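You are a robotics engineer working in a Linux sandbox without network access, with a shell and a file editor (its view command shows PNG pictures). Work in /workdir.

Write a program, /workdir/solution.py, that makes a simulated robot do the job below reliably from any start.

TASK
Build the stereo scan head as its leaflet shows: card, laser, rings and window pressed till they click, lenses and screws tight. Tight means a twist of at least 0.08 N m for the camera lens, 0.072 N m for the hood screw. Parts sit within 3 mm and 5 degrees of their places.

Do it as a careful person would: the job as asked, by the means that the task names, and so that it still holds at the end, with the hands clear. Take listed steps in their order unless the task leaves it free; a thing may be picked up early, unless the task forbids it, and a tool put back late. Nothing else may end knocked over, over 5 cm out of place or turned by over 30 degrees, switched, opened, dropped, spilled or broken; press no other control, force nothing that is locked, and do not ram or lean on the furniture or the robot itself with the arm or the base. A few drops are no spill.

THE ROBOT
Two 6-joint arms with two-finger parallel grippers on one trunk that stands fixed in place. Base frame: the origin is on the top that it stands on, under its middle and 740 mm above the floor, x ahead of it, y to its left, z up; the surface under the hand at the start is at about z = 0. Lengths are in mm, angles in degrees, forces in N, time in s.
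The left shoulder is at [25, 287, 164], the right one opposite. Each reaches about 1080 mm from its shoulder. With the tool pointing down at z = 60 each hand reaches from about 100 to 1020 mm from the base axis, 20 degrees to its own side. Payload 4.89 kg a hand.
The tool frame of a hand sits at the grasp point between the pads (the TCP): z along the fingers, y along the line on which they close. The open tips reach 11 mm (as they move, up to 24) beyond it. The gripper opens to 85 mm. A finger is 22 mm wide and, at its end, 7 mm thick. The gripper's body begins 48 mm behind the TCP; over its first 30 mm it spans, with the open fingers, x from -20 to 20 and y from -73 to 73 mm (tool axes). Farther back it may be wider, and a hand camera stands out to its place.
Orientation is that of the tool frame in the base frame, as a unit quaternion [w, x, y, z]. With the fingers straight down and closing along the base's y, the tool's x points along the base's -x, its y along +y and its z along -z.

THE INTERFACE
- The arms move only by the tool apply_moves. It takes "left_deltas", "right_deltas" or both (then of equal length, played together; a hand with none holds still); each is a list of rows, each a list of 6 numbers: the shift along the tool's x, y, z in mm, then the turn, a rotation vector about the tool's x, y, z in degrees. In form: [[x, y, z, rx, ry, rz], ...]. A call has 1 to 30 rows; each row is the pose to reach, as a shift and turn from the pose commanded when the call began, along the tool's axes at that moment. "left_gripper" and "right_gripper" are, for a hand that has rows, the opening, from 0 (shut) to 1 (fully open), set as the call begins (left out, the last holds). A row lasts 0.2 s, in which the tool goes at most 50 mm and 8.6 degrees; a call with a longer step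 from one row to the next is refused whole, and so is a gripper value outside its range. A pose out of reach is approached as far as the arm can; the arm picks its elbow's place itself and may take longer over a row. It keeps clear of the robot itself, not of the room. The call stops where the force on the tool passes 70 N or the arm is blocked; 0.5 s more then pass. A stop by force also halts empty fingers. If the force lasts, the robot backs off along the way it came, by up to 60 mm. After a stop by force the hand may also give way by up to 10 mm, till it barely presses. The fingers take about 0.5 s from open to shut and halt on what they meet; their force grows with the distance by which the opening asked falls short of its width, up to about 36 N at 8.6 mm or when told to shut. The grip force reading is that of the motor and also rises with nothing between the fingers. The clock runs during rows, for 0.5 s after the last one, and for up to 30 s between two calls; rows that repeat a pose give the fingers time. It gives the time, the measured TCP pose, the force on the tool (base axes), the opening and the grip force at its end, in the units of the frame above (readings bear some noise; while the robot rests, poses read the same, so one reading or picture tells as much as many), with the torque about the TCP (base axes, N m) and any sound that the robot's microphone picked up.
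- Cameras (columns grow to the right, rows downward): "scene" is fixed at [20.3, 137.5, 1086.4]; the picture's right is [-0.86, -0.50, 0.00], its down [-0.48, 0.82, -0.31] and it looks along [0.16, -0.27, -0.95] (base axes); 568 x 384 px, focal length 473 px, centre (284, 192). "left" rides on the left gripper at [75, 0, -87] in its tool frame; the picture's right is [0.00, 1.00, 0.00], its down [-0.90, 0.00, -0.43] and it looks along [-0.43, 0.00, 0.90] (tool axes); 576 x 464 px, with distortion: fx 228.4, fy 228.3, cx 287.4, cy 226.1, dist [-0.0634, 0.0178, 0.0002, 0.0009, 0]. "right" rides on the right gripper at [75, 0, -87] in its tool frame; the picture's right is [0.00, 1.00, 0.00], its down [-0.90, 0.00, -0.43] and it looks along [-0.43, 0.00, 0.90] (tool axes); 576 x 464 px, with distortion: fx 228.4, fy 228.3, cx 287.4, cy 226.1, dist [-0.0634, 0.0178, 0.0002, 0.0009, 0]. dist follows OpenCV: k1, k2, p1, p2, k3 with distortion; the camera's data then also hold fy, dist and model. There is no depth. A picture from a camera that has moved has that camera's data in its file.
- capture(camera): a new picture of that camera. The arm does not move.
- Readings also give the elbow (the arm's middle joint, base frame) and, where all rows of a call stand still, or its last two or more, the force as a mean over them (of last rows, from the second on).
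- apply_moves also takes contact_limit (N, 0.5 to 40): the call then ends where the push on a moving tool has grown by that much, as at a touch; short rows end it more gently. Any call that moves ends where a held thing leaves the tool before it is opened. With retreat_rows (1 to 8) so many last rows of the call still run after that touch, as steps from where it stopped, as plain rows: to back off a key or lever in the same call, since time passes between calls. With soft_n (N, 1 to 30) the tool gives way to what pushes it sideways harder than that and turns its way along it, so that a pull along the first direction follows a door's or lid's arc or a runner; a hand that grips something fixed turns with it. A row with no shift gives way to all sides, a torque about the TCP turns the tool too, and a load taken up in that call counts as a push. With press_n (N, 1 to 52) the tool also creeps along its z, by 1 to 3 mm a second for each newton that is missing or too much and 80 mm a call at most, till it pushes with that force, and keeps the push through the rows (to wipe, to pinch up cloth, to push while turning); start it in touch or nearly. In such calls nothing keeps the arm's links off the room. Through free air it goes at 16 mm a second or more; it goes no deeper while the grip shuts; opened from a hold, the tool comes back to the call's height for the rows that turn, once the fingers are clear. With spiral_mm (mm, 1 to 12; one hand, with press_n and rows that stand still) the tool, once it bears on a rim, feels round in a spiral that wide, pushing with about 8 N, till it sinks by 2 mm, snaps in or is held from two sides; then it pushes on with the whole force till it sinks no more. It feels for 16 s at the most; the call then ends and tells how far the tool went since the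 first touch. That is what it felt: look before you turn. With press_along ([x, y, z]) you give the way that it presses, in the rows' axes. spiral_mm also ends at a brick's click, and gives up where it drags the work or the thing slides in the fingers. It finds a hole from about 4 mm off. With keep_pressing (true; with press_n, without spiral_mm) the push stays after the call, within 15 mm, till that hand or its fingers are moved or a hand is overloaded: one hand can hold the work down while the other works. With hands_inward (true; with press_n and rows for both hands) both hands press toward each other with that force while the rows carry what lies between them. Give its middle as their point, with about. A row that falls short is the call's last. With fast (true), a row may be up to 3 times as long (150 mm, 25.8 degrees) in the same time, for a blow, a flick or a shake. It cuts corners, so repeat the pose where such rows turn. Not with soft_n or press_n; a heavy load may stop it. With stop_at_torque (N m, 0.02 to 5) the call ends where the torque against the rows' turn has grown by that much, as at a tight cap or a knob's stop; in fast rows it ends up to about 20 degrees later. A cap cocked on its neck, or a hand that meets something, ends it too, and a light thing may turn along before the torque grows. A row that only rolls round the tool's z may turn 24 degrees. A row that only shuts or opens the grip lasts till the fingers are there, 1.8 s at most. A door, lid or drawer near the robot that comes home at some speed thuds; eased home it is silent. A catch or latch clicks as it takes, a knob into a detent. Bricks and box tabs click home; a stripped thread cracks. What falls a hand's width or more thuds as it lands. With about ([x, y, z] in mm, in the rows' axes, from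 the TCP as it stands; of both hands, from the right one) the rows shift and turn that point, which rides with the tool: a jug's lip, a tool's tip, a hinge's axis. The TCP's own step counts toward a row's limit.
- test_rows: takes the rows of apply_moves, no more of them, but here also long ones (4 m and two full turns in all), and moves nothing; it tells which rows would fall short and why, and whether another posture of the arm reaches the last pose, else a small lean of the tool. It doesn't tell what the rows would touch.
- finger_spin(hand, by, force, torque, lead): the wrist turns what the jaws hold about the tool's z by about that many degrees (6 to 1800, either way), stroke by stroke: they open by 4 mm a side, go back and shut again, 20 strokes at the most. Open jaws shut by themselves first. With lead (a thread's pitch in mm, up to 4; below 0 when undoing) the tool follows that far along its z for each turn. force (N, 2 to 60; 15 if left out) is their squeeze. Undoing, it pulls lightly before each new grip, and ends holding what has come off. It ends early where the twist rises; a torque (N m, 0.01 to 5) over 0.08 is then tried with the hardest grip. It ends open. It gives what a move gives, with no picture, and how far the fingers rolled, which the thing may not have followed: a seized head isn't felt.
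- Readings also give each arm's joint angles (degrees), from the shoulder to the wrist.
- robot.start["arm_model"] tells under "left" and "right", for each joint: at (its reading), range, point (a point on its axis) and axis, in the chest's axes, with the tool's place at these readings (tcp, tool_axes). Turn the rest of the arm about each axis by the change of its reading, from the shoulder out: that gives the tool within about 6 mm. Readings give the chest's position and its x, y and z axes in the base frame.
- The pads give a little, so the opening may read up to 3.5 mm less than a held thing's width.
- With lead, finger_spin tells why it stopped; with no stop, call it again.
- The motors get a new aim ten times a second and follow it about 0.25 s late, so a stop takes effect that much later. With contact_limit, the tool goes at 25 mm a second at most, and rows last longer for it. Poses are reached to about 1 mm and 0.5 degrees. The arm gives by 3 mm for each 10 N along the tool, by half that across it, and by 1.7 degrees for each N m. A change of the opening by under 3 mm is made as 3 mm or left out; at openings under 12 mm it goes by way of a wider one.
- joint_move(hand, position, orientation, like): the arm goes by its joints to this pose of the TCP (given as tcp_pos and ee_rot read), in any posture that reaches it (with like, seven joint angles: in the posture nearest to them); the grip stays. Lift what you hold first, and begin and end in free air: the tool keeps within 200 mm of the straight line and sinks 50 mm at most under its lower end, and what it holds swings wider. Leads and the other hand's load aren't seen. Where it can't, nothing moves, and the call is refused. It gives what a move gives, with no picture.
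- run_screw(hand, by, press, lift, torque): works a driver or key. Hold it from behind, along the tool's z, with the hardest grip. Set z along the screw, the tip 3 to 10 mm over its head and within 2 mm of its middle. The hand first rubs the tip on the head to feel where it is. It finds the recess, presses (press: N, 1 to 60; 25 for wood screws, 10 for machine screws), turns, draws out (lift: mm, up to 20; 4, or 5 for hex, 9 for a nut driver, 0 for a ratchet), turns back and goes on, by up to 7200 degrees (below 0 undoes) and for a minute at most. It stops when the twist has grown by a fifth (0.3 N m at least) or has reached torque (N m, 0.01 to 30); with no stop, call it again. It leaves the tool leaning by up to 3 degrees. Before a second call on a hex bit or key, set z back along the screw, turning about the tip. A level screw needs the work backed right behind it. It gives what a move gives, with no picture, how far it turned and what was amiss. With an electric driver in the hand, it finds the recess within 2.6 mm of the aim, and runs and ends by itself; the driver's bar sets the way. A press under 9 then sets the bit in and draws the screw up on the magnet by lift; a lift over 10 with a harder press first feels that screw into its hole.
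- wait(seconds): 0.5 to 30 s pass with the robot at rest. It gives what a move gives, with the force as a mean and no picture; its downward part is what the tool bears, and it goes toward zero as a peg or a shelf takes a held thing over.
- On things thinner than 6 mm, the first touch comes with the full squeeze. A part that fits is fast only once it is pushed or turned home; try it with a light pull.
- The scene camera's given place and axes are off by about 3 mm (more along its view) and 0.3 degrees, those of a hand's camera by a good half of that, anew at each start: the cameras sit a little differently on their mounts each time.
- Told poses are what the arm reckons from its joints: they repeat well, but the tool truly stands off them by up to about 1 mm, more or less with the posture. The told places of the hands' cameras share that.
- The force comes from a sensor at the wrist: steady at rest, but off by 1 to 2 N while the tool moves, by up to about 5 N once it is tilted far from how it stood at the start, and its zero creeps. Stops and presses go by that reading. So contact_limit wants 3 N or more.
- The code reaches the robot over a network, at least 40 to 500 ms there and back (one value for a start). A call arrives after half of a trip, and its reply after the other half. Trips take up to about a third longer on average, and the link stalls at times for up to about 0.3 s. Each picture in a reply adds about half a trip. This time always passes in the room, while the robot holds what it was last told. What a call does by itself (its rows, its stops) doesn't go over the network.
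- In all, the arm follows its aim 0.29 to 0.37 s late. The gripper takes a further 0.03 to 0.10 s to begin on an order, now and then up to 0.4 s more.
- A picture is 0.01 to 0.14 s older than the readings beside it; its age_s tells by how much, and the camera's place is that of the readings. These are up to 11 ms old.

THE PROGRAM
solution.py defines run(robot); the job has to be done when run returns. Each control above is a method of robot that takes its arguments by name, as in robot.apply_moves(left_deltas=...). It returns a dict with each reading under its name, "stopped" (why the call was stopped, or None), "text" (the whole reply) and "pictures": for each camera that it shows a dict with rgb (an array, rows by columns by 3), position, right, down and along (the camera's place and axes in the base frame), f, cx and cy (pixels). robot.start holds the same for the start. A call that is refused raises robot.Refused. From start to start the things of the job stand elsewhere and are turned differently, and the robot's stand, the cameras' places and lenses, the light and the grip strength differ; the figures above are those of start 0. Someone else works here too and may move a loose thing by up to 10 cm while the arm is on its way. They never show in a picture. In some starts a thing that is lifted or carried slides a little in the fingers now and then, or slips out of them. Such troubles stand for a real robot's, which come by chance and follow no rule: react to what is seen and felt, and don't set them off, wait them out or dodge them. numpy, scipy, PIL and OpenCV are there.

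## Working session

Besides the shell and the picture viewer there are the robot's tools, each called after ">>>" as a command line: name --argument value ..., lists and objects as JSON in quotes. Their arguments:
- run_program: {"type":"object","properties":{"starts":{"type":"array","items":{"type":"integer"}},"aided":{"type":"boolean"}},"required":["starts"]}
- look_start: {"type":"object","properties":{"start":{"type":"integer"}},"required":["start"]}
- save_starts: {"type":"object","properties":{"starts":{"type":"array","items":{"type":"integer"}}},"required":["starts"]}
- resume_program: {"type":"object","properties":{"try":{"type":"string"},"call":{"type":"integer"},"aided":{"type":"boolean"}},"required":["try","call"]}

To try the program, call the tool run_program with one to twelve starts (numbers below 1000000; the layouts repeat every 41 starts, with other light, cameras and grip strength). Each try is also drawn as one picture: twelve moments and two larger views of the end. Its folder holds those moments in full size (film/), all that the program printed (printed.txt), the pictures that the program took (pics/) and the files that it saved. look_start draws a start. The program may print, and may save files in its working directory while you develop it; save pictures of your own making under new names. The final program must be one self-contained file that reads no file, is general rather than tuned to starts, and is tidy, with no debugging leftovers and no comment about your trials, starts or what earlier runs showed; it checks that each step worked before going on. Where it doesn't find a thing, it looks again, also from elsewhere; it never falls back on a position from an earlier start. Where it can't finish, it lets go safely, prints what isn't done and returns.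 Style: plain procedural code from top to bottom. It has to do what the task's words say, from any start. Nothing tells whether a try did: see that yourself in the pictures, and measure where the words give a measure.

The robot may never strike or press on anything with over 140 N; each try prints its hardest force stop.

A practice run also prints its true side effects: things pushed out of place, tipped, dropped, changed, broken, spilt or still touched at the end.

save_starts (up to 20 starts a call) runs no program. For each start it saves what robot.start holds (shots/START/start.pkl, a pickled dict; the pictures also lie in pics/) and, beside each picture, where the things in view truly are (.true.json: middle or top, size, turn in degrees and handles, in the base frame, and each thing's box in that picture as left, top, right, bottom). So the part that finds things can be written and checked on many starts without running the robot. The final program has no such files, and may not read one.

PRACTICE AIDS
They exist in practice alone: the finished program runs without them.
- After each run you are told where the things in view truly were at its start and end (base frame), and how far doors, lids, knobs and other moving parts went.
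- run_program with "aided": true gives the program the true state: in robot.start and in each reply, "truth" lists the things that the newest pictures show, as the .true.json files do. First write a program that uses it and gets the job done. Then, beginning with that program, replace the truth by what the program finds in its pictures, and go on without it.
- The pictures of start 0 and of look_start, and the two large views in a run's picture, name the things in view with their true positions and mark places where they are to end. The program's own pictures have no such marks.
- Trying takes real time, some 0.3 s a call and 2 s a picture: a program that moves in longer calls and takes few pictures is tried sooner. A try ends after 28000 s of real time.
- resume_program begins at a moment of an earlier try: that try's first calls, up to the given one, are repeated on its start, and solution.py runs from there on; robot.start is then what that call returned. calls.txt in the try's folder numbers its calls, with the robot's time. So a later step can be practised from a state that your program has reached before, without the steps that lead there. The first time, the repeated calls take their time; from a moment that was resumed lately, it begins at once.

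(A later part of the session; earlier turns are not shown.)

```bash
cd /workdir; cat src/j_fitting.py
```

```text
# ---------------------------------------------------------------- fitting a part

# How far above its seat a part enters the head, and how far above it stops if it lands on the rim of its hole.
ENTRIES = {"card": (8, 8), "sink": (8, 8), "laser": (8, 8), "module": (8, 8), "hood": (42, 8), "screw": (22, 22),
           "lens": (18, 12), "ring": (30, 6), "window": (6, 6)}
CLICKING = ("card", "laser", "ring", "window")
TWIST = {"screw": {"torque": 0.08, "force": 60}, "lens": {"torque": 0.12}}     # with a reserve over what is asked
SCREW_PITCH = 0.7
# Where (x, y in the tool's axes) a hand that holds the hood may stand to see the head past it; the best first.
PAST_HOOD = [(along, aside) for along in (0, -50, 50, -100, 100, -150) for aside in (115, -115, 80, -80)] + [(0, 0)]


def clicked(since):
    return any(word in line for line in heard[since:] for word in ("snap", "click"))


def press(robot, hand, force):
    """Push along the tool with this force, then ease off again. Returns how far down that took the tool."""
    before = tool(hand)[2, 3]
    play(robot, hand, [aim[hand]] * (10 if force > 12 else 5), press_n=force)
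    aim[hand] = tool(hand)
    sunk = before - tool(hand)[2, 3]
    play(robot, hand, [aim[hand]] * (6 if force > 12 else 3), press_n=1.5)
    aim[hand] = tool(hand)
    return sunk


def line_up(robot, hand, goals, rise, asides=((0, 0),)):
    """Bring the hand over the first of the poses that goals() gives, and look at the head.

    Returns that pose as the picture has corrected it, or None if there is none.
    """
    goal = None
    for _ in range(4):
        poses = goals()
        near = [pose for pose in poses if goal is not None and np.abs(untwist(inverse(goal) @ pose)).max() < 6]
        if near or not poses:
            return near[0] if near else None
        goal = poses[0]
        hovers = [shift(z=rise) @ goal @ shift(*aside) for aside in asides]
        travel(robot, hand, max(hovers, key=lambda hover: min(room(hand, [hover], opening(hand), held[hand]), 12)))
        see_head(robot, snap(robot, hand))
    raise Trouble("the head does not keep still")


def next_spot(tries, rim, slant):
    """Where the hole most likely is (along and across the pads), after these tries: spot, landing, height."""
    spots = np.mgrid[-5:5.1:0.2, -3:3.1:0.2].reshape(2, -1).T
    odds = (1 + ((spots / (2.0 + 1.5 * slant, 1.5)) ** 2).sum(1)) ** -4.0
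    for spot, landing, short in tries:
        aimed_at, hit = (np.exp(-(np.linalg.norm(spots - point, axis=1) / 0.6) ** 3) for point in (spot, landing))
        odds *= (1 - 0.3 * aimed_at) * (1 + 9 * hit if short < rim - 2.5 else 1 - 0.9 * hit)
    return spots[odds.argmax()]


def feel_way_in(robot, hand, goal, kind):
    """Lower the part; where it lands on a rim, lift it and try beside that spot. Tells whether it went in."""
    rim, tries = ENTRIES[kind][1] - 0.5, []
    lag = (tool(hand)[:3, 3] - aim[hand][:3, 3]) * (1, 1, 0)
    level = np.array([np.cross(UP, goal[:3, 1]), goal[:3, 1]]) * (1, 1, 0)
    for count in range(20):
        spot = next_spot(tries, rim, abs(goal[2, 0]))
        target = shift(*spot @ level - lag) @ goal @ turn(z=(0, 0.4, -0.4)[count % 3] * (count > 5))
        raised = shift(z=(ENTRIES[kind][1] + 2) * (count > 0)) @ aim[hand]
        beside = shift(z=raised[2, 3] - target[2, 3]) @ target
        play(robot, hand, [*straight(aim[hand], raised, 30), beside, beside,
                           *straight(beside, shift(z=-3) @ target, 11)], contact_limit=3.5)
        lag += 0.4 * (tool(hand)[:3, 3] - target[:3, 3] - lag) * (1, 1, 0)
        landing, short = level @ (tool(hand) - goal)[:3, 3], tool(hand)[2, 3] - goal[2, 3]
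        note("touch", short)
        rim = max(rim, short)
        if short > 1.5 and kind not in TWIST:
            short -= press(robot, hand, 10)
        note("probe", spot, landing, short)
        if short < {"screw": 16.5, "lens": 11}.get(kind, rim - 2):
            return True
        tries.append((spot, landing, short))
    return False


def insert(robot, hand, goal):
    """Take the part down into its seat, and press it home if it has to click."""
    thing, since = held[hand], len(heard)
    kind = thing["kind"]
    depth, rim = ENTRIES[kind]
    above = shift(z=depth + 16) @ goal
    if np.linalg.norm(tool(hand)[:3, 3] - above[:3, 3]) > 40:
        travel(robot, hand, shift(z=14) @ above)
    glide(robot, hand, above, 80, contact_limit=6)
    glide(robot, hand, shift(z=rim + 3) @ goal, 15, contact_limit=4)
    entered = feel_way_in(robot, hand, goal, kind)
    for force in (24, 32) if entered and kind in CLICKING else ():
        if not clicked(since):
            press(robot, hand, force)
            note("pressed", force, clicked(since), tool(hand)[2, 3] - goal[2, 3])
    if not clicked(since) and (kind in CLICKING or not entered):
        glide(robot, hand, shift(z=depth + 30) @ aim[hand], 30)
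        thing["misfit"] = True
        raise Trouble(f"the {kind} does not go in")


def feel_top(robot, hand, pose, top, width=0.0):
    """Set the finger tips down under pose. Returns by how much what they touch is higher than top."""
    level = pose @ shift(z=-tip_reach(width))
    level = shift(z=top - lowest_tip(level, width)) @ level
    if aim[hand][2, 3] < level[2, 3] + 8:
        glide(robot, hand, shift(z=level[2, 3] + 12 - aim[hand][2, 3]) @ aim[hand], 40)
    glide(robot, hand, shift(z=16) @ level, 80)
    set_grip(robot, hand, width)
    glide(robot, hand, shift(z=-7) @ level, 9, contact_limit=3)
    note("top", tool(hand)[2, 3] - level[2, 3])
    return tool(hand)[2, 3] - level[2, 3]


def fit_part(robot, hand, seat):
    """Set the part in this hand into its seat and check that it sits there; a threaded one is only started."""
    thing = held[hand]
    kind = thing["kind"]
    goal = line_up(robot, hand, lambda: [pose for _, pose in fitting_poses(hand, kind, seat, thing["grasp"])],
                   ENTRIES[kind][0] + (38 if seat[2, 3] < DECK and kind != "hood" else 28),
                   PAST_HOOD if kind == "hood" else ((0, 0),))
    if goal is None:
        return
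    insert(robot, hand, goal)
    release(robot, hand, 7)
    glide(robot, hand, shift(z=8) @ aim[hand], 40)
    excess = 0.0
    if kind not in (*TWIST, "ring"):
        top = carry(head_pose() @ seat, (-8, 0, HOOD_TOP) if kind == "hood" else (0, 0, height_of(kind)))
        excess = feel_top(robot, hand, frame(top, goal[:3, :3]), top[2])
    if excess > 1.5:
        excess -= press(robot, hand, 20)
    glide(robot, hand, shift(z=STAND_OFF) @ aim[hand])
    note("fitted", kind, excess)
    thing["pose"] = shift(z=max(excess, 0)) @ head_pose() @ seat
    if abs(excess) > 2.5 + 4 * abs(goal[2, 0]):
        thing["misfit"] = True
        raise Trouble(f"the {kind} does not sit as it should")
    if kind in TWIST:
        thing.update(state="started", hand=hand, rounds=0)
    else:
        add_to_head(thing, seat)
        see_head(robot, snap(robot, hand))


# ---------------------------------------------------------------- screwing a part in with the fingers

def roll(robot, hand, pose, angle, pause=1, **options):
    """After a pause of so many rows, roll the tool about its z to this angle from pose."""
    start = untwist(inverse(pose) @ aim[hand])[5]
    angles = [start] * pause + list(np.linspace(start, angle, int(abs(angle - start) / 23.5) + 2)[1:])
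    play(robot, hand, [pose @ turn(z=angle) for angle in angles], **options)


def stroke(robot, hand, pose, kind, start, by):
    """From this roll angle, turn the part on by so many degrees. Tells whether that met the twist asked."""
    roll(robot, hand, pose, start)
    stop = take_in(robot.finger_spin(hand=hand, by=float(by), lead=0.01, **TWIST[kind]))["stopped"] or ""
    aim[hand] = pose @ turn(z=untwist(inverse(pose) @ tool(hand))[5])
    if np.linalg.norm(tool(hand)[:3, 3] - pose[:3, 3]) > 0.9:
        play(robot, hand, [aim[hand]])
    note("spin", stop, untwist(inverse(pose) @ tool(hand))) if stop else 0
    return "rose to the torque" in stop or any(float(twist) > 0.088 for twist in re.findall(r"([\d.]+) N m", stop))


def turn_screw(robot, hand, over, half, thing):
    """Spin a screw home with quick strokes, in which the pads slip at last, and try its twist.

    Returns whether it held the twist, and how far its head still stands off the hood.
    """
    top, roof = carry(thing["pose"], (0, 0, height_of("screw")))[2], head_pose()[2, 3] + ROOF
    excess, tight = feel_top(robot, hand, over, top), False
    if not -2.8 < excess < 7.5:
        return False, excess
    level = feel_top(robot, hand, over, roof, 16)
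    pose = frame((*over[:2, 3], tool(hand)[2, 3] + 0.5), over[:3, :3])
    for _ in range(int((max(excess - level + 0.2, 0) / SCREW_PITCH * 360 + 480) / (2 * half))):
        roll(robot, hand, pose, -half, 2, **{hand + "_gripper": 0.2})
        roll(robot, hand, pose, half, 2, **{hand + "_gripper": 0.0})
        if opening(hand) < 5:
            raise Trouble("the fingers have slid off the screw")
    set_grip(robot, hand, 16)
    for _ in range(5):
        tight = tight or stroke(robot, hand, pose, "screw", -half, 2 * half)
    excess = feel_top(robot, hand, over, top) - level
    if excess < -2.8:
        raise Trouble("the screw is no longer under the fingers")
    return tight, excess


def turn_lens(robot, hand, over, half, thing):
    """Turn a lens in till two strokes in a row meet the twist. Returns whether they did, and how high it stands."""
    glide(robot, hand, shift(z=22) @ over, 80)
    glide(robot, hand, over, 25, contact_limit=4)
    pose, firm = aim[hand] if tool(hand)[2, 3] > over[2, 3] + 3 else over, 0
    for _ in range(int(1500 / (2 * half)) + 3):
        firm = firm + 1 if stroke(robot, hand, pose, "lens", *((-20, 40) if firm else (-half, 2 * half))) else 0
        if firm == 2 or "hold nothing" in now["text"]:
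            break
    return firm == 2, feel_top(robot, hand, over, carry(thing["pose"], (0, 0, height_of("lens")))[2])


def tighten(robot, thing, seat):
    """Screw a started part in, and check that it is tight and has gone right down."""
    kind = thing["kind"]
    hand = max(HANDS, key=lambda hand: min(turning_room(hand, kind, seat)[0], 30) + 8 * (hand == thing["hand"]))
    if turning_room(hand, kind, seat)[0] < 10:
        raise Trouble(f"there is no room to turn the {kind}")
    set_grip(robot, hand, GRIPS[kind][1] + 9)
    over = line_up(robot, hand, lambda: [turning_room(hand, kind, seat)[1]], STAND_OFF)
    thing.update(pose=head_pose() @ seat, rounds=thing["rounds"] + 1)
    turn_in = turn_screw if kind == "screw" else turn_lens
    try:
        tight, excess = turn_in(robot, hand, over, turning_room(hand, kind, seat)[0], thing)
    finally:
        glide(robot, hand, shift(z=STAND_OFF) @ aim[hand])
    note("tightened", kind, tight, excess)
    if excess < -2.8:
        thing.update(state="loose", astray=True)
    elif excess > 2.2 and thing["rounds"] > 1:
        thing.update(state="loose", misfit=True, pose=shift(z=excess) @ thing["pose"])
    seated = -2.8 <= excess < (0.5 if kind == "screw" else 1.8)
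    if not seated or not tight and thing["rounds"] < 3:
        raise Trouble(f"the {kind} is not tight")
    if not tight:
        print(f"the {kind} is turned as tight as the fingers can, but its twist could not be read")
    add_to_head(thing, seat)
    see_head(robot, snap(robot, hand))
```

```bash
cd /workdir; cat src/d_motion.py
```

```text
# ---------------------------------------------------------------- what the program knows

now = {}                                    # the latest readings
heard = []                                  # the sounds so far
aim = {}                                    # the pose last commanded for each tool
held = {hand: None for hand in HANDS}       # the thing in each hand
things = []                                 # kind, pose and state: loose, held, started (on its thread) or fitted
bench = {"tape": None,                      # the y of the tape line left of the work area
         "depth": 640,                      # how far the bench surely reaches ahead
         "zone": (-60, 660, -900, 700),     # x0, x1, y0 and y1 of the work area
         "points": None, "clutter": None,   # what stands about: points on it, and the distances from it
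         "mirages": [], "misses": [],       # things seen and then not found; grips that failed
         "upset": set()}                    # the kinds of things that may lie in any way
chance = np.random.default_rng(0)


def take_in(reply):
    now.update(reply)
    heard.extend(line for line in reply["text"].splitlines() if line.startswith("heard"))
    return reply


def standing(*but):
    """The things that are on the bench or in the head, but for these."""
    return [thing for thing in things if thing["state"] != "held" and not any(thing is other for other in but)]


def loose(kind):
    return [thing for thing in things if thing["kind"] == kind and thing["state"] == "loose"]


def forget(thing):
    things[:] = [other for other in things if other is not thing]
    for hand in HANDS:
        if held[hand] is thing:
            held[hand] = None


def tool(hand):
    w, x, y, z = now[hand + "_ee_rot"]
    return frame(now[hand + "_tcp_pos"], Rotation.from_quat([x, y, z, w]).as_matrix())


def joints(hand):
    return np.delete(np.array(now[hand + "_joint angles"], float), 2)


def opening(hand):
    return float(now[hand + "_width"])


def pose_of(thing):
    for hand in HANDS:
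        if held[hand] is thing:
            return tool(hand) @ thing["grasp"]
    return thing["pose"]


# ---------------------------------------------------------------- the arms
# The left arm is the mirror image of the right one, so the formulas are those of the right.

MIRROR = {"left": np.diag([1.0, -1.0, 1.0, 1.0]), "right": np.eye(4)}
SHOULDER = np.array([60.0, -420.0, 164.0])
UPPER_ARM, FOREARM, SIDESTEP, WRIST, HAND = 425.0, 392.0, 134.0, 100.0, 242.0
JOINT_LOW = np.array([-166, -90, 8, -60, 14, -170])
JOINT_HIGH = np.array([166, 108, 157.5, 268, 166, 170])
PARKS = np.array([[-30, -15, 85, 70, 90, 0], [-160, -10, 20, 10, 90, 0], [-90, -10, 20, 10, 90, 0],
                  [0, -15, 60, 45, 90, 0]], float)
TALLEST_PART = 48.0
TRUNK = [drum(100, 0, 56), block(180, 56, 56, 112, x=-18), block(322, 60, 112, 1500, x=-139)]
PLINTHS = [drum(192, 0, 200, x=60, y=side * 420) for side in (1, -1)]
ROBOT = [(np.eye(4), TRUNK + [dict(plinth, half=plinth["half"] - (8, 8, 0)) for plinth in PLINTHS])]


def solve_arm(hand, pose):
    """Joint angles that put the tool at pose (elbow up), or None."""
    pose = MIRROR[hand] @ pose @ MIRROR[hand]
    across, along = pose[:3, 0], pose[:3, 2]
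    wrist = pose[:3, 3] - HAND * along - SHOULDER
    radius = np.hypot(wrist[0], wrist[1])
    if radius < SIDESTEP + 20:
        return None
    pan = np.arctan2(wrist[1], wrist[0]) - np.arcsin(SIDESTEP / radius)
    out, side = np.array([np.cos(pan), np.sin(pan), 0]), np.array([-np.sin(pan), np.cos(pan), 0])
    pitch = np.arctan2(-along @ out, -along[2])
    link = np.cos(pitch) * out - np.sin(pitch) * UP
    ahead, high = (wrist - WRIST * link) @ out, (wrist - WRIST * link)[2]
    bend = (ahead ** 2 + high ** 2 - UPPER_ARM ** 2 - FOREARM ** 2) / (2 * UPPER_ARM * FOREARM)
    if abs(bend) > 1:
        return None
    elbow = np.arccos(bend)
    lift = np.arctan2(ahead, high) - np.arctan2(FOREARM * np.sin(elbow), UPPER_ARM + FOREARM * bend)
    roll = np.arctan2(across @ np.cross(link, along), -across @ link)
    angles = np.degrees([pan, lift, elbow, lift + elbow - pitch, np.arccos(np.clip(along @ side, -1, 1)), roll])
    return angles if (angles > JOINT_LOW).all() and (angles < JOINT_HIGH).all() else None


def place_arm(hand, postures):
    """For each row of joint angles: the tool's pose, and the arm's links as balls."""
    pan, lift, elbow, nod, swing, roll = np.radians(np.atleast_2d(postures)).T[..., None]
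    out = np.hstack([np.cos(pan), np.sin(pan), 0 * pan])
    side = np.cross(UP, out)
    upper = UPPER_ARM * (np.sin(lift) * out + np.cos(lift) * UP)
    lower = FOREARM * (np.sin(lift + elbow) * out + np.cos(lift + elbow) * UP)
    pitch = lift + elbow - nod
    link = np.cos(pitch) * out - np.sin(pitch) * UP
    along = np.cos(swing) * side - np.sin(swing) * (np.sin(pitch) * out + np.cos(pitch) * UP)
    across = np.sin(roll) * np.cross(link, along) - np.cos(roll) * link
    first = SHOULDER + upper + lower
    last = first + SIDESTEP * side + WRIST * link
    poses = np.tile(np.eye(4), (len(out), 1, 1))
    poses[:, :3] = np.stack([across, np.cross(along, across), along, last + HAND * along], -1)
    balls = [(SHOULDER + 0 * out - down * UP, 72) for down in (0, 60, 120)]
    balls += [(SHOULDER + step * side, 64) for step in (70, 115, 152)]
    balls += [(SHOULDER + 138 * side + share * upper, 54) for share in np.linspace(0.14, 0.86, 7)]
    balls += [(SHOULDER + step * side + upper, 66) for step in (10, 75, 145)]
    balls += [(SHOULDER + 7 * side + upper + share * lower, 48) for share in np.linspace(0.15, 0.88, 7)]
    balls += [(first + step * side, 46) for step in (-12, 35, 85)]
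    balls += [(last + step * link, 46) for step in (-115, -70, -35)]
    balls += [(last + step * along, 44) for step in (-20, 20, 60)]
    centres = np.stack([centre for centre, _ in balls], 1) @ MIRROR[hand][:3, :3]
    return MIRROR[hand] @ poses @ MIRROR[hand], centres, np.array([radius for _, radius in balls], float)


def arm_balls(hand, postures, width, load=None):
    """Centres and radii of the links, the hand and its load, and the number of link balls."""
    poses, centres, radii = place_arm(hand, postures)
    local = gripper_balls(width)
    if load is not None:
        extra = balls_of(MODELS[load["kind"]])
        local = np.vstack([local, np.c_[carry(load["grasp"], extra[:, :3]), extra[:, 3]]])
    riding = np.einsum("nij,kj->nki", poses[:, :3, :3], local[:, :3]) + poses[:, None, :3, 3]
    return np.concatenate([centres, riding], 1), np.r_[radii, local[:, 3]], len(radii)


def gaps(centres, radii, others, other_radii):
    """Least distance between two sets of balls, for each posture."""
    square = ((centres ** 2).sum(-1)[..., None] + (others ** 2).sum(-1)[..., None, :]
              - 2 * centres @ np.swapaxes(others, -1, -2))
    return (np.sqrt(np.maximum(square, 0)) - radii[:, None] - other_radii).min((-1, -2))


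def walls():
    """The corner in which the bench stands and, till they have been mapped, the room that its leaflets take."""
    corner = [block(200, 4000, 0, 2000, x=bench["depth"] + 100), block(4000, 200, 0, 2000, y=bench["tape"] + 770)]
    return corner + [block(400, 4000, 0, 265, x=720)] * (bench["clutter"] is None)


def clearance(hand, postures, width=None, load="held", skip=(), partner="present"):
    """Free space (mm) round the arm in each posture, less the margin that its links need."""
    load = held[hand] if isinstance(load, str) else load
    centres, radii, links = arm_balls(hand, postures, opening(hand) if width is None else width, load)
    padded = radii + np.where(np.arange(len(radii)) < links, 6, np.clip(radii - 8, 0, 4))
    free = [(centres[:, 3:, 2] - padded[3:] + 25 * (radii[3:] < 8)).min(1),
            gaps(centres[:, links - 3:], radii[links - 3:], centres[:, :16], radii[:16]) - 29,
            gaps(centres[:, links:], radii[links:], centres[:, 16:links - 6], radii[16:links - 6]) - 8]
    if partner is not None:
        other = OTHER[hand]
        posture = joints(other) if isinstance(partner, str) else partner
        theirs, their_radii, _ = arm_balls(other, posture, opening(other), held[other])
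        free.append(gaps(centres, padded, theirs[0], their_radii) - 12)
    obstacles = [(thing["pose"], MODELS[thing["kind"]]["solids"], 0) for thing in standing(*skip)]
    free += [(distance_to(plinth, centres[:, links - 6:]) - radii[links - 6:]).min(1) for plinth in PLINTHS]
    for pose, solids, margin in [*obstacles, (np.eye(4), TRUNK + walls(), 4)]:
        local = carry(inverse(pose), centres[:, 3:])
        free += [(distance_to(solid, local) - padded[3:]).min(1) - margin for solid in solids]
    if bench["clutter"] is not None:
        free.append((clutter_distance(centres[:, 3:]) - padded[3:]).min(1))
    return np.min(free, axis=0)


def room(hand, poses, width, load=None, skip=()):
    """The least clearance of the hand in these poses, the other arm aside; -inf out of reach."""
    postures = [solve_arm(hand, pose) for pose in poses]
    if any(posture is None for posture in postures):
        return -np.inf
    return clearance(hand, np.array(postures), width, load, skip, None).min()


def between(start, end, step=3.0):
    return np.linspace(start, end, int(np.abs(end - start).max() / step) + 2)


def margins(hand, postures):
    """For each posture: the free space round the arm, and how high it stays over the tallest part."""
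    centres, radii, _ = arm_balls(hand, postures, opening(hand), held[hand])
    return np.c_[clearance(hand, postures), (centres[:, 3:, 2] - radii[3:]).min(1) - TALLEST_PART]


def plan(hand, goal):
    """Postures from the present one to goal that keep clear of everything, or None."""
    start = joints(hand)
    ends = np.minimum(margins(hand, np.array([start, goal])), 14) - 1.5

    def passable(a, b):
        path = between(a, b, 1.5)
        need = np.minimum(*[free + 0.7 * np.abs(path - end).max(1)[:, None] for free, end in zip(ends, (start, goal))])
        return all((margins(hand, path[i::4]) >= np.minimum(need[i::4], 14)).all()
                   for i in (2, 0, 1, 3) if len(path) > i)

    if passable(start, goal):
        return [start, goal]
    trees = [[[start]], [[goal]]]
    poses = place_arm(hand, np.array([start, goal]))[0]
    raised = [solve_arm(hand, shift(z=rise) @ pose) for rise in (50, 110, 200) for pose in poses]
    raised += [np.r_[end[0], PARKS[1, 1:5], end[5]] for end in (start, goal)]
    for attempt in range(260):
        if attempt < len(raised):
            via = raised[attempt]
        else:
            via = start + chance.uniform() * (goal - start)
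            via += chance.normal(size=6) * (25, 18, 25, 20, 12, 50) * chance.uniform(0.3, 1.5)
            via = np.clip(via - (0, 8, 8, 16, 0, 0), JOINT_LOW, JOINT_HIGH)
        if via is None or margins(hand, via).min() < 14:
            continue
        reached = []
        for tree in trees:
            nearest = sorted(tree, key=lambda branch: np.abs(branch[-1] - via).sum())[:3]
            branch = next((branch for branch in nearest if passable(branch[-1], via)), None)
            if branch is not None:
                tree.append(branch + [via])
                reached.append(tree[-1])
        if len(reached) == 2:
            route = reached[0] + reached[1][-2::-1]
            for i in range(len(route) - 2, 0, -1):
                if passable(route[i - 1], route[i + 1]):
                    del route[i]
            return route
    return None


# ---------------------------------------------------------------- moving

PLAY = np.array([0.45, 0.45, 0.45, 0.25, 0.25, 0.25])   # how far a tool may rest from its aim


def play(robot, hand, poses, **options):
    """Run the tool through these poses, one row each. Returns the last reply."""
    while poses:
        rows = [untwist(inverse(aim[hand]) @ pose) for pose in poses[:30]]
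        wide = [i for i, row in enumerate(rows) if np.linalg.norm(row[3:]) > 150]
        rows = rows[:wide[0]] if wide else rows
        reply = take_in(robot.apply_moves(**{hand + "_deltas": np.round(rows, 3).tolist()}, **options))
        aim[hand], poses = poses[len(rows) - 1], poses[len(rows):]
        error = untwist(inverse(aim[hand]) @ tool(hand))
        aim[hand] = tool(hand) if reply["stopped"] else aim[hand] @ twist(error - np.clip(error, -PLAY, PLAY))
        check_load(robot, hand, reply["stopped"] or "")
        if reply["stopped"] or np.linalg.norm(error[:3]) > 15:
            break
    return reply


def check_load(robot, hand, stop):
    """Notice when the thing has slipped out of the fingers, or nearly."""
    thing = held[hand]
    if thing is not None and "left the tool" in stop:
        take_in(robot.wait(seconds=1.5))
    if thing is not None and opening(hand) < max(0.6 * thing["width"] - 1, 1.0):
        thing.update(pose=settled(thing["kind"], pose_of(thing)), state="loose", astray=True)
        held[hand] = None
        bench["upset"].add(thing["kind"])
        raise Trouble(f"the {thing['kind']} slipped out of the {hand} hand")
    if thing is not None and "left the tool" in stop:
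        thing["misfit"] = True
        raise Trouble(f"the {thing['kind']} slid in the {hand} hand")


def straight(start, end, speed):
    """Poses along the straight line from start to end, at speed (mm/s) or a little less."""
    change = untwist(inverse(start) @ end)
    count = int(max(np.linalg.norm(change[:3]) / (0.2 * speed), np.linalg.norm(change[3:]) / 8)) + 1
    return [start @ twist(change * (i + 1) / count) for i in range(count)]


def glide(robot, hand, goal, speed=120, **options):
    return play(robot, hand, straight(aim[hand], goal, speed), **options)


def arrived(hand, goal):
    error = untwist(inverse(goal) @ tool(hand))
    return np.linalg.norm(error[:3]) < 8 and np.linalg.norm(error[3:]) < 2


def follow(robot, hand, dense):
    """Go along a dense run of postures, easing in and out."""
    poses = place_arm(hand, dense)[0]
    turned = Rotation.from_matrix(np.swapaxes(poses[:-1, :3, :3], 1, 2) @ poses[1:, :3, :3]).magnitude()
    stride = 40 if held[hand] is None else 26
    effort = np.maximum.reduce([np.linalg.norm(np.diff(poses[:, :3, 3], axis=0), axis=1) / stride,
                                np.degrees(turned) / 7.2, np.abs(np.diff(dense, axis=0)).max(1) / 10])
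    done = np.r_[0, np.cumsum(effort)]
    pace = np.ones(int(np.ceil(done[-1])) + 2)
    pace[[0, -1]] = 0.4
    marks = np.cumsum(pace)[:-1] / pace.sum() * done[-1]
    stops = np.array([np.interp(marks, done, column) for column in dense.T]).T
    play(robot, hand, [*place_arm(hand, stops)[0], poses[-1]])


def go_to(robot, hand, posture):
    """Take the arm to a posture by a free way; if it is held up, it backs off. Tells whether it got there."""
    route = plan(hand, posture)
    if route is None:
        return False
    path = np.vstack([between(a, b, 0.5) for a, b in zip(route, route[1:])])
    follow(robot, hand, path)
    if arrived(hand, place_arm(hand, posture)[0][0]):
        return True
    aim[hand], reached = tool(hand), np.abs(path - joints(hand)).max(1).argmin()
    follow(robot, hand, np.vstack([between(joints(hand), path[reached], 0.5), path[reached::-1][:60]]))
    return False


def travel(robot, hand, goal):
    """Take the tool to the pose goal; the other arm steps aside if it must."""
    posture = solve_arm(hand, goal)
    if posture is None:
        raise Trouble(f"the {hand} hand cannot reach a pose")
    for attempt in range(3):
        if attempt == 2:
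            park(robot, hand)
        give_way(robot, OTHER[hand], posture, attempt > 0)
        if go_to(robot, hand, posture):
            return
    raise Trouble(f"the {hand} hand finds no free way")


def parks(hand):
    """The three first resting postures in which this arm is clear of the walls."""
    return sorted(PARKS, key=lambda posture: clearance(hand, posture, 85, None, partner=None)[0] < 14)[:3]


def park(robot, hand, posture=None):
    posture = parks(hand)[0] if posture is None else posture
    return np.abs(joints(hand) - posture).max() < 3 or go_to(robot, hand, posture)


def room_left(hand, posture, postures):
    """How far this arm, in posture, stays from the other one in its postures."""
    mine, radii, _ = arm_balls(hand, posture, 85)
    theirs, their_radii, _ = arm_balls(OTHER[hand], np.array(postures), 85)
    return gaps(theirs, their_radii, mine[0], radii).min()


def give_way(robot, hand, posture, surely):
    """Park this arm, if it can be done, where it leaves the other one room on its way to posture."""
    way = between(joints(OTHER[hand]), posture, 8)
    options = parks(hand)[1::-1] if surely else [joints(hand), *parks(hand)]
    for option in sorted(options, key=lambda option: -min(room_left(hand, option, way), 50)):
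        if park(robot, hand, option):
            return


def set_grip(robot, hand, width):
    """Open or shut the fingers to width (mm) and wait till they are there."""
    return play(robot, hand, [aim[hand]], **{hand + "_gripper": float(np.clip(width / 85, 0, 1))})


def snap(robot, hand):
    """A new picture from this hand's camera, with what it holds and where the arms are."""
    shot = develop(robot.capture(camera=hand)["pictures"][hand], hand, tool(hand), opening(hand), bench["zone"])
    shot["load"] = [(pose_of(held[hand]), MODELS[held[hand]["kind"]]["solids"])] if held[hand] else []
    shot["arms"] = [arm_balls(side, joints(side), opening(side))[:2] for side in HANDS]
    return shot
```

```bash
cd /workdir; cat dev/off.py; cat dev/mk; dev/sm 043_start21 '^$' 200 | grep -n "=====\|TROUBLE\|way " | head -60
```

```text
"""offline: load a saved state"""
exec(open('/workdir/dev/lib.py').read())
def note(*a): print('  >',*[np.round(x,2) if isinstance(x,(float,np.floating,np.ndarray)) else x for x in a])
def put(h,T,w=40):
    q=solve_arm(h,T) if T.ndim==2 else T; T=place_arm(h,q)[0][0]
    x,y,z,ww=Rotation.from_matrix(T[:3,:3]).as_quat(); now.update({h+'_tcp_pos':T[:3,3],h+'_ee_rot':[ww,x,y,z],h+'_joint angles':np.insert(q,2,0),h+'_width':w}); aim[h]=T
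def state(run,tag):
    d=pickle.load(open(sorted(glob.glob(f'/workdir/runs/{run}*'),key=len)[0]+f'/state_{tag}.pkl','rb')); things[:]=d['things']; mount.update(d['mount']); bench.update(d['bench'])
    for h in HANDS: held[h]=None if d['held'][h] is None else things[d['held'][h]]; put(h,d['aim'][h] if solve_arm(h,d['aim'][h]) is not None else PARKS[0])
    if fitted(): add_to_head(fitted()[-1],fitted()[-1]['seat'])
def why(hand,pose,width,skip=()):
    q=solve_arm(hand,pose)
    if q is None: return 'no ik'
    c,r,l=arm_balls(hand,q,width); pad=r+np.where(np.arange(len(r))<l,6,np.clip(r-8,0,4)); out={}
    for t in standing(*skip): out[t['kind']]=min(out.get(t['kind'],999),min((distance_to(s,carry(inverse(t['pose']),c[0,3:]))-pad[3:]).min() for s in MODELS[t['kind']]['solids']))
    d=clutter_distance(c[0,3:])-pad[3:]; out['clutter@'+str(c[0,3+d.argmin()].round())]=d.min(); out['total']=room(hand,[pose],width,skip=skip)
    return q.round(),[(k,round(v,1)) for k,v in sorted(out.items(),key=lambda kv:kv[1])[:3]]
#!/usr/bin/env python3
"""self-contained logging version -> solution.py"""
import glob,sys
src='import glob,pickle,json,sys,os,time\n'+''.join(open(f).read() for f in sorted(glob.glob('/workdir/src/*.py')))
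src+='np.set_printoptions(precision=2, suppress=True, linewidth=170)\n'
dbg=open('/workdir/dev/dbg.py').read().replace("exec(open('/workdir/dev/lib.py').read())\n",'')
a=dbg.index('def truth_of'); b=dbg.index('def wedge'); dbg=dbg[:a]+dbg[b:]
a=dbg.index('def load_state'); b=dbg.index('def note'); dbg=dbg[:a]+dbg[b:]
drive='''
class Late(Exception): pass
_ts=take_stock; CNT=[0]; LIMIT=%s
def take_stock(robot):
    CNT[0]+=1
    if CNT[0]>7 or now['clock']>LIMIT: raise Late()
    _ts(robot)
_adv=advance
def advance(robot,kind,seat):
    if now['clock']>LIMIT: raise Late()
    _adv(robot,kind,seat)
_ds=do_step
def do_step(robot,kind,seat):
    i=len(fitted()); log('=====',i,kind,robot.n)
    try: ok=_ds(robot,kind,seat)
    except Late: ok=False; note('LATE')
    save_state(robot,f'{i}'); return ok
_run=run
def run(robot):
    t=time.time(); _run(Spy(robot)); note('cpu',time.process_time(),'real',time.time()-t)
'''%(sys.argv[1] if len(sys.argv)>1 else 2800)
open('/workdir/solution.py','w').write(src+dbg+drive); compile(src+dbg+drive,'s','exec'); print('ok')
1:===== 0 chassis 2
5:===== 1 card 80
6: > way card left 55.05 True 21.6 0.0
18:===== 2 sink 109
19: > way sink right 55.73 True 41 0.0
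21: > way sink right 57.11 True 41 0.0
33:===== 3 laser 140
34: > way laser right 7.07 False 36 20.0
46:===== 4 module 174
47: > way module left 60.49 True 44.6 0.0
61:===== 5 module 204
62: > way module left 57.45 True 44.6 0.0
80:===== 6 hood 241
81: > way hood left 58.29 True 74 0.0
91:===== 7 screw 265
92: > way screw left 33.14 False 20 0.0
108:===== 8 screw 397
109: > way screw left -8.07 False 42.0 40.0
112: > TROUBLE the left hand missed the screw
113: > way screw right -10.44 False 42.0 40.0
115: > TROUBLE there is no room to take the screw
116: > TROUBLE there is no room to take the screw
118: > TROUBLE there is no room to take the screw
119: > TROUBLE there is no room to take the screw
120: > TROUBLE there is no room to take the screw
122: > TROUBLE there is no room to take the screw
123: > TROUBLE there is no room to take the screw
124: > TROUBLE there is no room to take the screw
126: > TROUBLE there is no room to take the screw
127: > TROUBLE there is no room to take the screw
128: > TROUBLE there is no room to take the screw
130: > TROUBLE there is no room to take the screw
131: > TROUBLE there is no room to take the screw
132: > TROUBLE there is no room to take the screw
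134: > TROUBLE there is no room to take the screw
135: > TROUBLE there is no room to take the screw
136: > TROUBLE there is no room to take the screw
138: > TROUBLE there is no room to take the screw
139: > TROUBLE there is no room to take the screw
140: > TROUBLE there is no room to take the screw
```

```bash
cd /workdir; for r in 043_start54 043_start26; do echo "#### $r"; dev/sm $r '^$' 200 | sed -n '/===== .* window/,$p' | head -150; done
```

```text
#### 043_start54
===== 13 window 754
 > way window left 54.11 True 42 0.0
 > close window [0.93 0.93] 0.92 [-0.69 0.68 0. 0. 0. 0. ]
 > short 0.37 [ 0.22 -0.57 -0.37 0.11 -0.11 0.23]
 > rose 0.1
 > head 0.83 7 443 [ 1.07 0.58 0. 0. 0. -0.02]
 > touch 3.7
 > probe [0. 0.] [-0.38 -0.41] 0.2
 > pressed 24 False -3.7
 > pressed 32 False -3.7
 > TROUBLE the window does not go in
 > way window left 56.6 True 42 0.0
 > close window [0.93 0.93] 0.92 [0.26 1.04 0. 0. 0. 0. ]
 > short -0.63 [ 0.16 -0.04 0.63 0. -0.11 0.11]
 > rose -0.1
 > head 0.81 7 449 [ 0.21 -0.29 0. 0. 0. -0.04]
 > touch 0.6
 > probe [0. 0.] [0.39 0.15] 0.6
 > pressed 24 False -2.6
 > pressed 32 False -2.6
 > TROUBLE the window does not go in
 > way window left 56.61 True 42 0.0
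 > close window [0.92 0.92] 0.92 [0.56 0.62 0. 0. 0. 0. ]
 > short -0.43 [ 0.16 -0.22 0.43 0. -0.11 0.23]
 > rose 0.0
 > head 0.85 7 447 [0.4 0.23 0. 0. 0. 0.17]
 > touch 3.2
 > probe [0. 0.] [-0.11 -0.27] 0.5
 > pressed 24 False -2.9
 > pressed 32 False -3.0
 > TROUBLE the window does not go in
 > head 0.76 13 3393 [-0.1 -0.62 0. 0. 0. -0. ]
 > way window left 56.46 True 42 0.0
 > close window [0.95 0.91] 0.96 [-0.01 -0.27 0. 0. 0. 0. ]
 > short -0.23 [-0.16 -0.11 0.23 0.03 0.11 0.1 ]
 > rose 0.0
 > head 0.83 7 451 [-0.05 0.4 0. 0. 0. -0.08]
 > touch 2.9
 > probe [0. 0.] [-0.08 -0.05] 0.4
 > pressed 24 True -3.3
 > top -1.02
 > fitted window -1.02
 > head 0.81 7 489 [ 0.83 -0.1 0. 0. 0. -0.05]
 > cpu 115.92 real 1919.12
#### 043_start26
===== 13 window 699
 > way window left 55.15 True 42 0.0
 > close window [0.9 0.9] 0.89 [-0.91 -0.51 0. 0. 0. 0. ]
 > short 0.17 [-0.23 -0.11 -0.17 0.11 -0.11 -0.11]
 > rose 0.1
 > head 0.83 7 465 [ 0.94 -0.35 0. 0. 0. 0.13]
 > touch 0.9
 > probe [0. 0.] [-0.16 0.48] 0.9
 > pressed 24 False -3.2
 > pressed 32 False -3.2
 > TROUBLE the window does not go in
 > way window left 57.58 True 42 0.0
 > close window [0.9 0.9] 0.89 [-0.15 0.4 0. 0. 0. 0. ]
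 > short -0.43 [ 0.15 -0.5 0.43 0.11 -0.23 0.23]
 > rose 0.1
 > head 0.84 7 463 [ 0.27 0.2 0. 0. 0. -0.01]
 > touch 3.6
 > probe [0. 0.] [-0.11 0.4 ] 0.7
 > pressed 24 False -2.7
 > pressed 32 False -2.6
 > TROUBLE the window does not go in
 > way window left 57.58 True 42 0.0
 > close window [0.91 0.91] 0.89 [0.13 0.39 0. 0. 0. 0. ]
 > short -0.43 [-0.27 -0.09 0.43 0.23 0.11 -0.23]
 > rose -0.1
 > head 0.82 7 466 [ 0.29 -0.04 0. 0. 0. 0.03]
 > touch 1.0
 > probe [0. 0.] [0.56 0.53] 1.0
 > pressed 24 False -2.4
 > pressed 32 False -2.3
 > TROUBLE the window does not go in
 > head 0.71 13 1103 [-0.17 0.13 0. 0. 0. 0.16]
 > way window left 57.48 True 42 0.0
 > close window [0.93 0.88] 0.91 [ 0.32 -0.16 0. 0. 0. 0. ]
 > short -0.13 [ 0.19 -0.17 0.13 0.27 0.21 0.23]
 > rose -0.1
 > head 0.85 7 465 [-0.01 0.24 0. 0. 0. -0.06]
 > touch 3.4
 > probe [0. 0.] [-0.48 0.01] 1.1
 > pressed 24 False -2.5
 > pressed 32 False -2.5
 > TROUBLE the window does not go in
 > way window left 57.58 True 42 0.0
 > close window [0.91 0.88] 0.89 [0.25 0.42 0. 0. 0. 0. ]
 > short -0.63 [-0.06 -0.03 0.63 -0.23 0.11 -0.18]
 > rose 0.0
 > head 0.84 7 463 [-0.15 0.06 0. 0. 0. -0.04]
 > touch 3.1
 > probe [0. 0.] [-0.3 0.18] 0.7
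 > pressed 24 False -2.4
 > pressed 32 False -2.5
 > TROUBLE the window does not go in
 > way window left 57.58 True 42 0.0
 > close window [0.93 0.89] 0.89 [-0.04 0.62 0. 0. 0. 0. ]
 > short -0.03 [ 0.29 -0.08 0.03 0.02 0.16 -0.09]
 > rose -0.1
 > head 0.83 7 465 [-0.08 0.08 0. 0. 0. 0.01]
 > touch 1.1
 > probe [0. 0.] [-0.47 0.43] 1.1
 > pressed 24 True -3.0
 > top -0.62
 > fitted window -0.62
 > head 0.81 7 529 [-0.55 0.19 0. 0. 0. 0.03]
 > cpu 126.3 real 1767.51
```

```bash
cd /workdir; for r in 043_start46 043_start20; do echo "#### $r"; dev/sm $r '^$' 200 | sed -n '/===== .* ring/,/===== .* window/p' | head -90; done; for d in runs/04[23]_* runs/039_*; do r=$(basename $d); echo -n "$r: "; dev/sm $r '^$' 200 | grep "=====.*\(card\|laser\|ring\|window\)\|pressed" | sed 's/===== [0-9]* //; s/ > pressed//' | awk '{ if ($1 ~ /^[a-z]/) printf "| %s ", $1; else printf "%s%s(%s) ", $1, substr($2,1,1), $3}'; echo; done
```

```text
#### 043_start46
===== 11 ring 785
 > way ring left 58.75 True 68 0.0
 > close ring [0.76 0.53] 0.86 [-0.07 0.11 0. 0. 0. 0. ]
 > short 0.1 [ 0.11 -0.32 -0.1 -0.23 0. 0.23]
 > rose -0.1
 > head 1.04 1 318 [ 0. -0.56 0. 0. 0. -0.23]
 > touch 0.6
 > probe [0. 0.] [-0.3 0.02] 0.6
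 > pressed 24 False -1.7
 > pressed 32 True -1.4
 > fitted ring 0.0
 > head 0.92 1 481 [-0.3 0.11 0. 0. 0. 0.07]
===== 12 ring 806
 > way ring right 58.13 True 68 0.0
 > close ring [0.83 0.83] 0.95 [1.87 0.83 0. 0. 0. 0. ]
 > short -0.4 [ 0.56 -0.1 0.4 0.11 0. -0. ]
 > rose 0.1
 > head 0.98 1 370 [ 0.84 1.58 0. 0. 0. -0.23]
 > touch 4.0
 > probe [0. 0.] [-1.26 0.03] 0.6
 > pressed 24 False -0.7
 > pressed 32 False -0.8
 > TROUBLE the ring does not go in
 > way ring right 58.98 True 68 0.0
 > close ring [0.81 0.81] 0.91 [-0.73 -1.24 0. 0. 0. 0. ]
 > short -0.6 [ 0.07 -0.16 0.6 -0.23 0. -0.11]
 > rose 0.0
 > head 0.96 1 369 [ 1.12 0.96 0. 0. 0. -0.18]
 > touch 4.4
 > probe [0. 0.] [-0.83 0.34] 1.1
 > pressed 24 True -0.2
 > fitted ring 0.0
 > head 0.93 1 530 [ 1.17 0.59 0. 0. 0. -0.21]
===== 13 window 853
#### 043_start20
===== 11 ring 634
 > way ring right 58.29 True 68 0.0
 > close ring [0.78 0.78] 0.86 [0.97 0.18 0. 0. 0. 0. ]
 > short -0.1 [ 0.22 0.17 0.1 -0.14 -0.18 -0.27]
 > rose 0.1
 > head 1.04 1 316 [-0.03 0.14 0. 0. 0. -0.18]
 > touch -0.8
 > probe [0. 0.] [-0.03 0.01] -0.8
 > pressed 24 True -1.7
 > fitted ring 0.0
 > head 0.97 1 478 [-0.12 0.01 0. 0. 0. 0.03]
===== 12 ring 654
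 > way ring right 58.52 True 68 0.0
 > close ring [0.75 0.36] 0.82 [0.82 0.11 0. 0. 0. 0. ]
 > short -0.5 [-0.2 0.5 0.5 -0.02 -0.16 0.11]
 > rose 0.1
 > head 0.99 1 359 [ 0.45 -0.19 0. 0. 0. 0.02]
 > touch 0.9
 > probe [0. 0.] [-0.17 0.18] 0.9
 > pressed 24 False -1.3
 > pressed 32 False -1.3
 > TROUBLE the ring does not go in
 > way ring right 58.98 True 68 0.0
 > close ring [0.72 0.76] 0.82 [ 0.17 0.04 0. 0. 0. 105. ]
 > short 0.1 [ 0.09 -0.33 -0.1 0. 0. 0.11]
 > rose 0.2
 > head 1.0 1 362 [-0.25 0.45 0. 0. 0. 0. ]
 > touch 3.0
 > probe [0. 0.] [-0.12 -0.38] -0.5
 > pressed 24 True -1.8
 > fitted ring 0.0
 > head 0.94 1 520 [ 0.76 0.55 0. 0. 0. -0.27]
===== 13 window 701
042_start101: | card 24T(-0.1) | laser 24T(-2.56) | ring 24F(-1.2) 32T(-1.0) | ring 24F(-0.4) 32T(-0.4) | window 24T(-2.8) 
042_start41: | card 24T(-0.6) | laser 24T(-1.0) 
042_start42: | card 24T(-0.4) | laser 24T(0.29) 
042_start43: | card 24T(-0.2) | laser 24T(-0.66) | ring 24T(-2.2) | ring 24T(-0.3) | window 24T(-3.9) 
042_start45: | card 24T(-0.2) | laser 24T(-2.62) | ring 24T(-0.2) | ring 24F(-1.1) 32T(-1.1) | window 24T(-3.4) 
042_start46: | card | laser 
042_start47: | card 24T(-0.2) | laser 24T(0.98) | ring 24T(-1.0) | ring 24T(-0.6) | window 24T(-2.9) 
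042_start48: | card 24T(-0.5) | laser 24T(-0.53) | ring | ring 24T(-1.7) | window 24T(-2.8) 
042_start50: | card 24T(-0.1) | laser 24T(-0.5) | ring 24T(-1.0) | ring 24F(-0.3) 32F(-0.3) 24T(-0.5) | window 24T(-2.6) 
042_start51: | card | laser 24T(-0.51) | ring 24T(-0.4) | ring 24T(-2.6) | window 24T(-2.7) 
042_start54: | card 24T(-0.4) | laser 24T(-3.44) 
042_start98: | card 24T(-0.1) | laser 24T(-0.29) | ring 24T(-0.2) | ring 24T(-0.1) | window 24T(-2.7) 
043_start20: | card 24T(-0.2) | laser 24T(-2.19) | ring 24T(-1.7) | ring 24F(-1.3) 32F(-1.3) 24T(-1.8) | window 24T(-2.9) 
043_start21: | card 24T(-0.3) | laser 24T(-1.06) 
043_start22: | card 24T(-0.3) | laser 24T(-0.27) | ring 24T(-0.4) | ring 24T(-1.2) | window 24T(-1.9) 
043_start23: | card 24T(-0.1) | laser 24T(0.57) | ring 24T(-0.4) | ring 24T(-0.4) | window 24T(-1.4) 
043_start24: | card 24T(-0.3) | laser 24T(-0.24) | ring 24F(-1.7) 32T(-1.6) | ring 24T(-0.2) | window 24T(-3.2) 
043_start25: 
043_start26: | card 24T(-0.1) | laser 24T(-0.6) | ring 24F(-1.8) 32T(-1.8) | ring 24T(0.0) | window 24F(-3.2) 32F(-3.2) 24F(-2.7) 32F(-2.6) 24F(-2.4) 32F(-2.3) 24F(-2.5) 32F(-2.5) 24F(-2.4) 32F(-2.5) 24T(-3.0) 
043_start27: | card 24T(-0.2) | laser 24T(0.51) | ring 24T(-1.8) | ring 24T(-1.8) | window 24T(-2.6) 
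043_start41: | card 24T(-0.1) | laser 24T(-2.1) | ring 24F(-1.1) 32T(-1.2) | ring 24F(-0.4) 32T(-0.3) | window 24T(-3.6) 
043_start42: | card 24T(0.2) | laser 24T(0.16) | ring 24T(0.0) | ring 24T(-0.4) | window 24T(-3.2) 
043_start46: | card 24T(-0.3) | laser 24T(-1.36) | ring 24F(-1.7) 32T(-1.4) | ring 24F(-0.7) 32F(-0.8) 24T(-0.2) | window 24T(-3.1) 
043_start54: | card 24T(-0.1) | laser 24T(-2.51) | ring 24T(-0.5) | ring 24T(-1.7) | window 24F(-3.7) 32F(-3.7) 24F(-2.6) 32F(-2.6) 24F(-2.9) 32F(-3.0) 24T(-3.3) 
039_start44: | card 24T(-0.5) | laser 24T(-0.88) | ring 24T(-1.8) | ring 24F(-1.9) 32T(-1.8) | window 24T(-3.9) 
039_start49: | card 24T(0.5) | laser 24T(-1.57) | ring 24T(-3.0) | ring 24T(-1.5) | window 24T(-4.8) 
039_start52: | card 24T(5.0) | laser 24T(-0.45) | ring 24T(-1.0) | ring 24F(-1.7) 32T(-1.8) | window 24T(-3.3) 
039_start53: | card 24T(-0.1) | laser 24T(-0.31) | ring 24T(-0.3) | ring 24T(-1.0) | window 24F(-3.2) 32F(-2.4) 24T(-3.0) 
039_start55: | card 24T(-0.2) | laser 24T(0.54) | ring 24F(-0.8) 32F(-0.8) 24T(-0.8) | ring 24T(-1.5) | window 24T(-2.5) 
039_start56: | card 24T(-0.5) | laser 24T(-0.31) | ring 24T(-1.3) | ring 24T(-1.2) | window 24T(-2.9) 
039_start57: | card 24T(-0.4) | laser 24T(-0.7) | ring 24T(-1.8) | ring 24T(-0.1) | window 24T(-3.5) 
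039_start58: | card 24T(0.3) | laser 24T(-0.0) | ring 24T(-0.6) | ring 24T(-0.4) | window 24T(-0.8) 
039_start59: | card 24T(-0.4) | laser 24T(0.13) | ring 24T(0.0) | ring 24T(-1.4) | window 
039_start60: | card 24T(-0.1) | laser 24F(-2.3) 32F(-8.5) 24T(-0.49) 
```

```bash
cd /workdir; dev/sm 043_start42 '^$' 200 | grep -B14 -A3 "keep still" | head -80; echo; echo ------; dev/sm 043_start41 '^$' 200 | grep -B14 -A12 "not tight" | head -60; echo -----; dev/sm 043_start23 '^$' 200 | grep -B6 -A6 "missed" | head -60
```

```text
 > probe [1.2 0.4] [1.76 0.35] 21.13
 > touch 21.03
 > probe [0. 1.] [-0.37 1.5 ] 21.03
 > touch 20.93
 > probe [ 0.6 -1. ] [ 1.02 -1.49] 20.93
 > touch 20.93
 > probe [0.6 1. ] [-0.43 1.15] 20.93
 > touch 3.73
 > probe [ 1.4 -0.4] [1.76 0.35] 3.73
 > fitted screw 0.0
 > head 1.0 1 397 [0.36 0.43 0. 0. 0. 0.1 ]
 > head 0.73 7 158 [ 0.68 0.69 0. 0. 0. -0.35]
 > head 1.0 1 395 [-0.75 -0.86 0. 0. 0. 0.39]
 > head 0.71 7 157 [ 0.29 0.36 0. 0. 0. -0.35]
 > TROUBLE the head does not keep still
 > head 1.01 1 395 [-0.16 -0.27 0. 0. 0. 0.3 ]
 > head 0.75 7 153 [ 0.6 0.8 0. 0. 0. -0.35]
 > head 1.0 1 395 [-0.56 -0.79 0. 0. 0. 0.37]
 > head 0.7 7 151 [ 0.15 0.55 0. 0. 0. -0.12]
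 > TROUBLE the head does not keep still
 > head 0.77 7 147 [ 0.06 0.26 0. 0. 0. -0.2 ]
 > head 1.0 1 400 [-0.38 -1.04 0. 0. 0. 0.29]
 > head 0.73 7 153 [ 0.53 0.65 0. 0. 0. -0.09]
 > head 0.99 1 395 [-0.4 -0.54 0. 0. 0. 0.08]
 > TROUBLE the head does not keep still
 > head 0.83 13 2025 [-0.43 -0.81 0. 0. 0. 0.29]
 > head 0.77 7 142 [ 0.98 1.3 0. 0. 0. -0.24]
 > top 4.58

------
 > way screw right 31.97 False 20 0.0
 > close screw [0.77 0.67 0.76 0.64 0.52 0.32] 0.91 [ 0.12 0.87 1.15 2.33 0. -0.25]
 > short 0.02 [ 0.24 0.55 -0.02 -0.09 0.07 -0.11]
 > rose 0.0
 > handover [ 0.72 -0.58 -0.33 -0.25 -0.02 0.06]
 > head 0.77 7 308 [-0.89 0.15 0. 0. 0. 0.14]
 > touch 4.84
 > probe [0. 0.] [-0.01 -0.32] 4.84
 > fitted screw 0.0
 > head 0.73 7 317 [-0.45 -0.08 0. 0. 0. 0.12]
 > top 4.28
 > top -0.75
 > top -0.72
 > tightened screw False 0.04
 > TROUBLE the screw is not tight
 > head 0.78 7 313 [-0.35 1.19 0. 0. 0. -0.08]
 > top -1.02
 > top -0.45
 > spin the twist at the wrist rose to the torque asked for [ 0.22 0.27 0.3 0.08 -0.09 -33.4 ]
 > top -0.82
 > tightened screw True -0.36
 > head 0.81 7 313 [-0.35 0.54 0. 0. 0. 0.31]
===== 8 screw 438
 > way screw left 30.27 False 20 0.0
 > close screw [0.59 0.48 0.63 0.46 0.26 0.15] 0.69 [ 0.19 1.02 1.79 -1.29 0. 0.14]
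 > short -0.38 [ 0.33 -0.2 0.38 -0.09 0.07 0.05]
 > rose 0.0
 > handover [ 0.5 -0.42 0.2 0.07 -0.02 -0.23]
 > head 0.96 1 504 [ 1.22 -0.53 0. 0. 0. -0.18]
 > touch 23.19
 > probe [0. 0.] [-0.47 -0.59] 23.19
 > touch 5.99
 > probe [0.4 0. ] [1.42 0.76] 5.99
 > fitted screw 0.0
 > head 1.01 1 397 [ 0.17 0.25 0. 0. 0. -0.25]
 > top 4.38
 > top 0.05
 > top -0.32
 > tightened screw False -0.36
 > TROUBLE the screw is not tight
 > head 1.02 1 398 [ 0.81 0.21 0. 0. 0. -0.37]
 > top -0.42
 > top -0.15
 > spin the twist at the wrist rose to the torque asked for [ 0.18 -0.04 -0.7 -0.1 0.24 -32.09]
 > top -0.42
 > tightened screw True -0.26
 > head 1.04 1 392 [ 0.87 0.28 0. 0. 0. -0.19]
===== 9 lens 602
 > way lens right 32.11 False 40.8 0.0
 > close lens [0.89 0.35 0.35 0.33 0.24 0.24] 0.9 [ 0.05 -0.47 0.9 -0.26 0. 0.01]
 > short 0.09 [ 0.18 0.11 -0.09 -0.03 -0.25 0.1 ]
 > rose -0.1
-----
===== 8 screw 411
 > way screw right 31.87 False 20 0.0
 > close screw [0.79 0.75 0.8 0.8 0.77 0.35] 0.93 [ 0.13 0.1 1.22 0.15 0. -0.02]
 > short 0.32 [-0.15 0.3 -0.32 -0.16 -0.03 0.12]
 > rose 0.0
 > handover [-0.43 -0.3 -0.28 -0.22 -0.2 0.18]
 > TROUBLE the left hand missed the screw
 > way screw right 33.89 False 20 0.0
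 > close screw [0.77 0.42 0.76 0.71 0.37 0.32] 0.93 [-0.04 0.37 -0.38 -1.33 0. 0.14]
 > short 0.22 [-0.48 -0.18 -0.22 0.13 -0.22 0.02]
 > rose 0.0
 > handover [-0.21 0.33 0.32 -0.06 -0.2 0.15]
 > head 1.02 1 489 [ 2.5 -0.44 0. 0. 0. -0.13]
--
===== 10 lens 634
 > way lens left 33.17 False 40.8 0.0
 > close lens [0.89 0.48 0.36 0.32 0.31 0.24] 0.91 [-0. 0.06 -0.01 0.08 0. -0. ]
 > short -0.11 [0.23 0.32 0.11 0.06 0.32 0.25]
 > rose 0.0
 > handover [ -0.43 -0.29 -11.97 -0.01 0.04 -0.06]
 > TROUBLE the right hand missed the lens
 > way lens left 33.85 False 40.8 0.0
 > close lens [0.17 0.31 0.46 0.36 0.35 0.21] 0.52 [ 1.48 2.82 28.19 171.7 -0. -9. ]
 > head 0.8 1 1193 [2.29 0.05 0. 0. 0. 0.12]
 > head 0.76 1 895 [-0.18 -0.1 0. 0. 0. 0.17]
 > way lens left 33.73 False 40.8 0.0
 > close lens [0.9 0.45 0.38 0.35 0.33 0.27] 0.92 [ 0.01 0.14 0.11 -0.37 0. 0.02]
```

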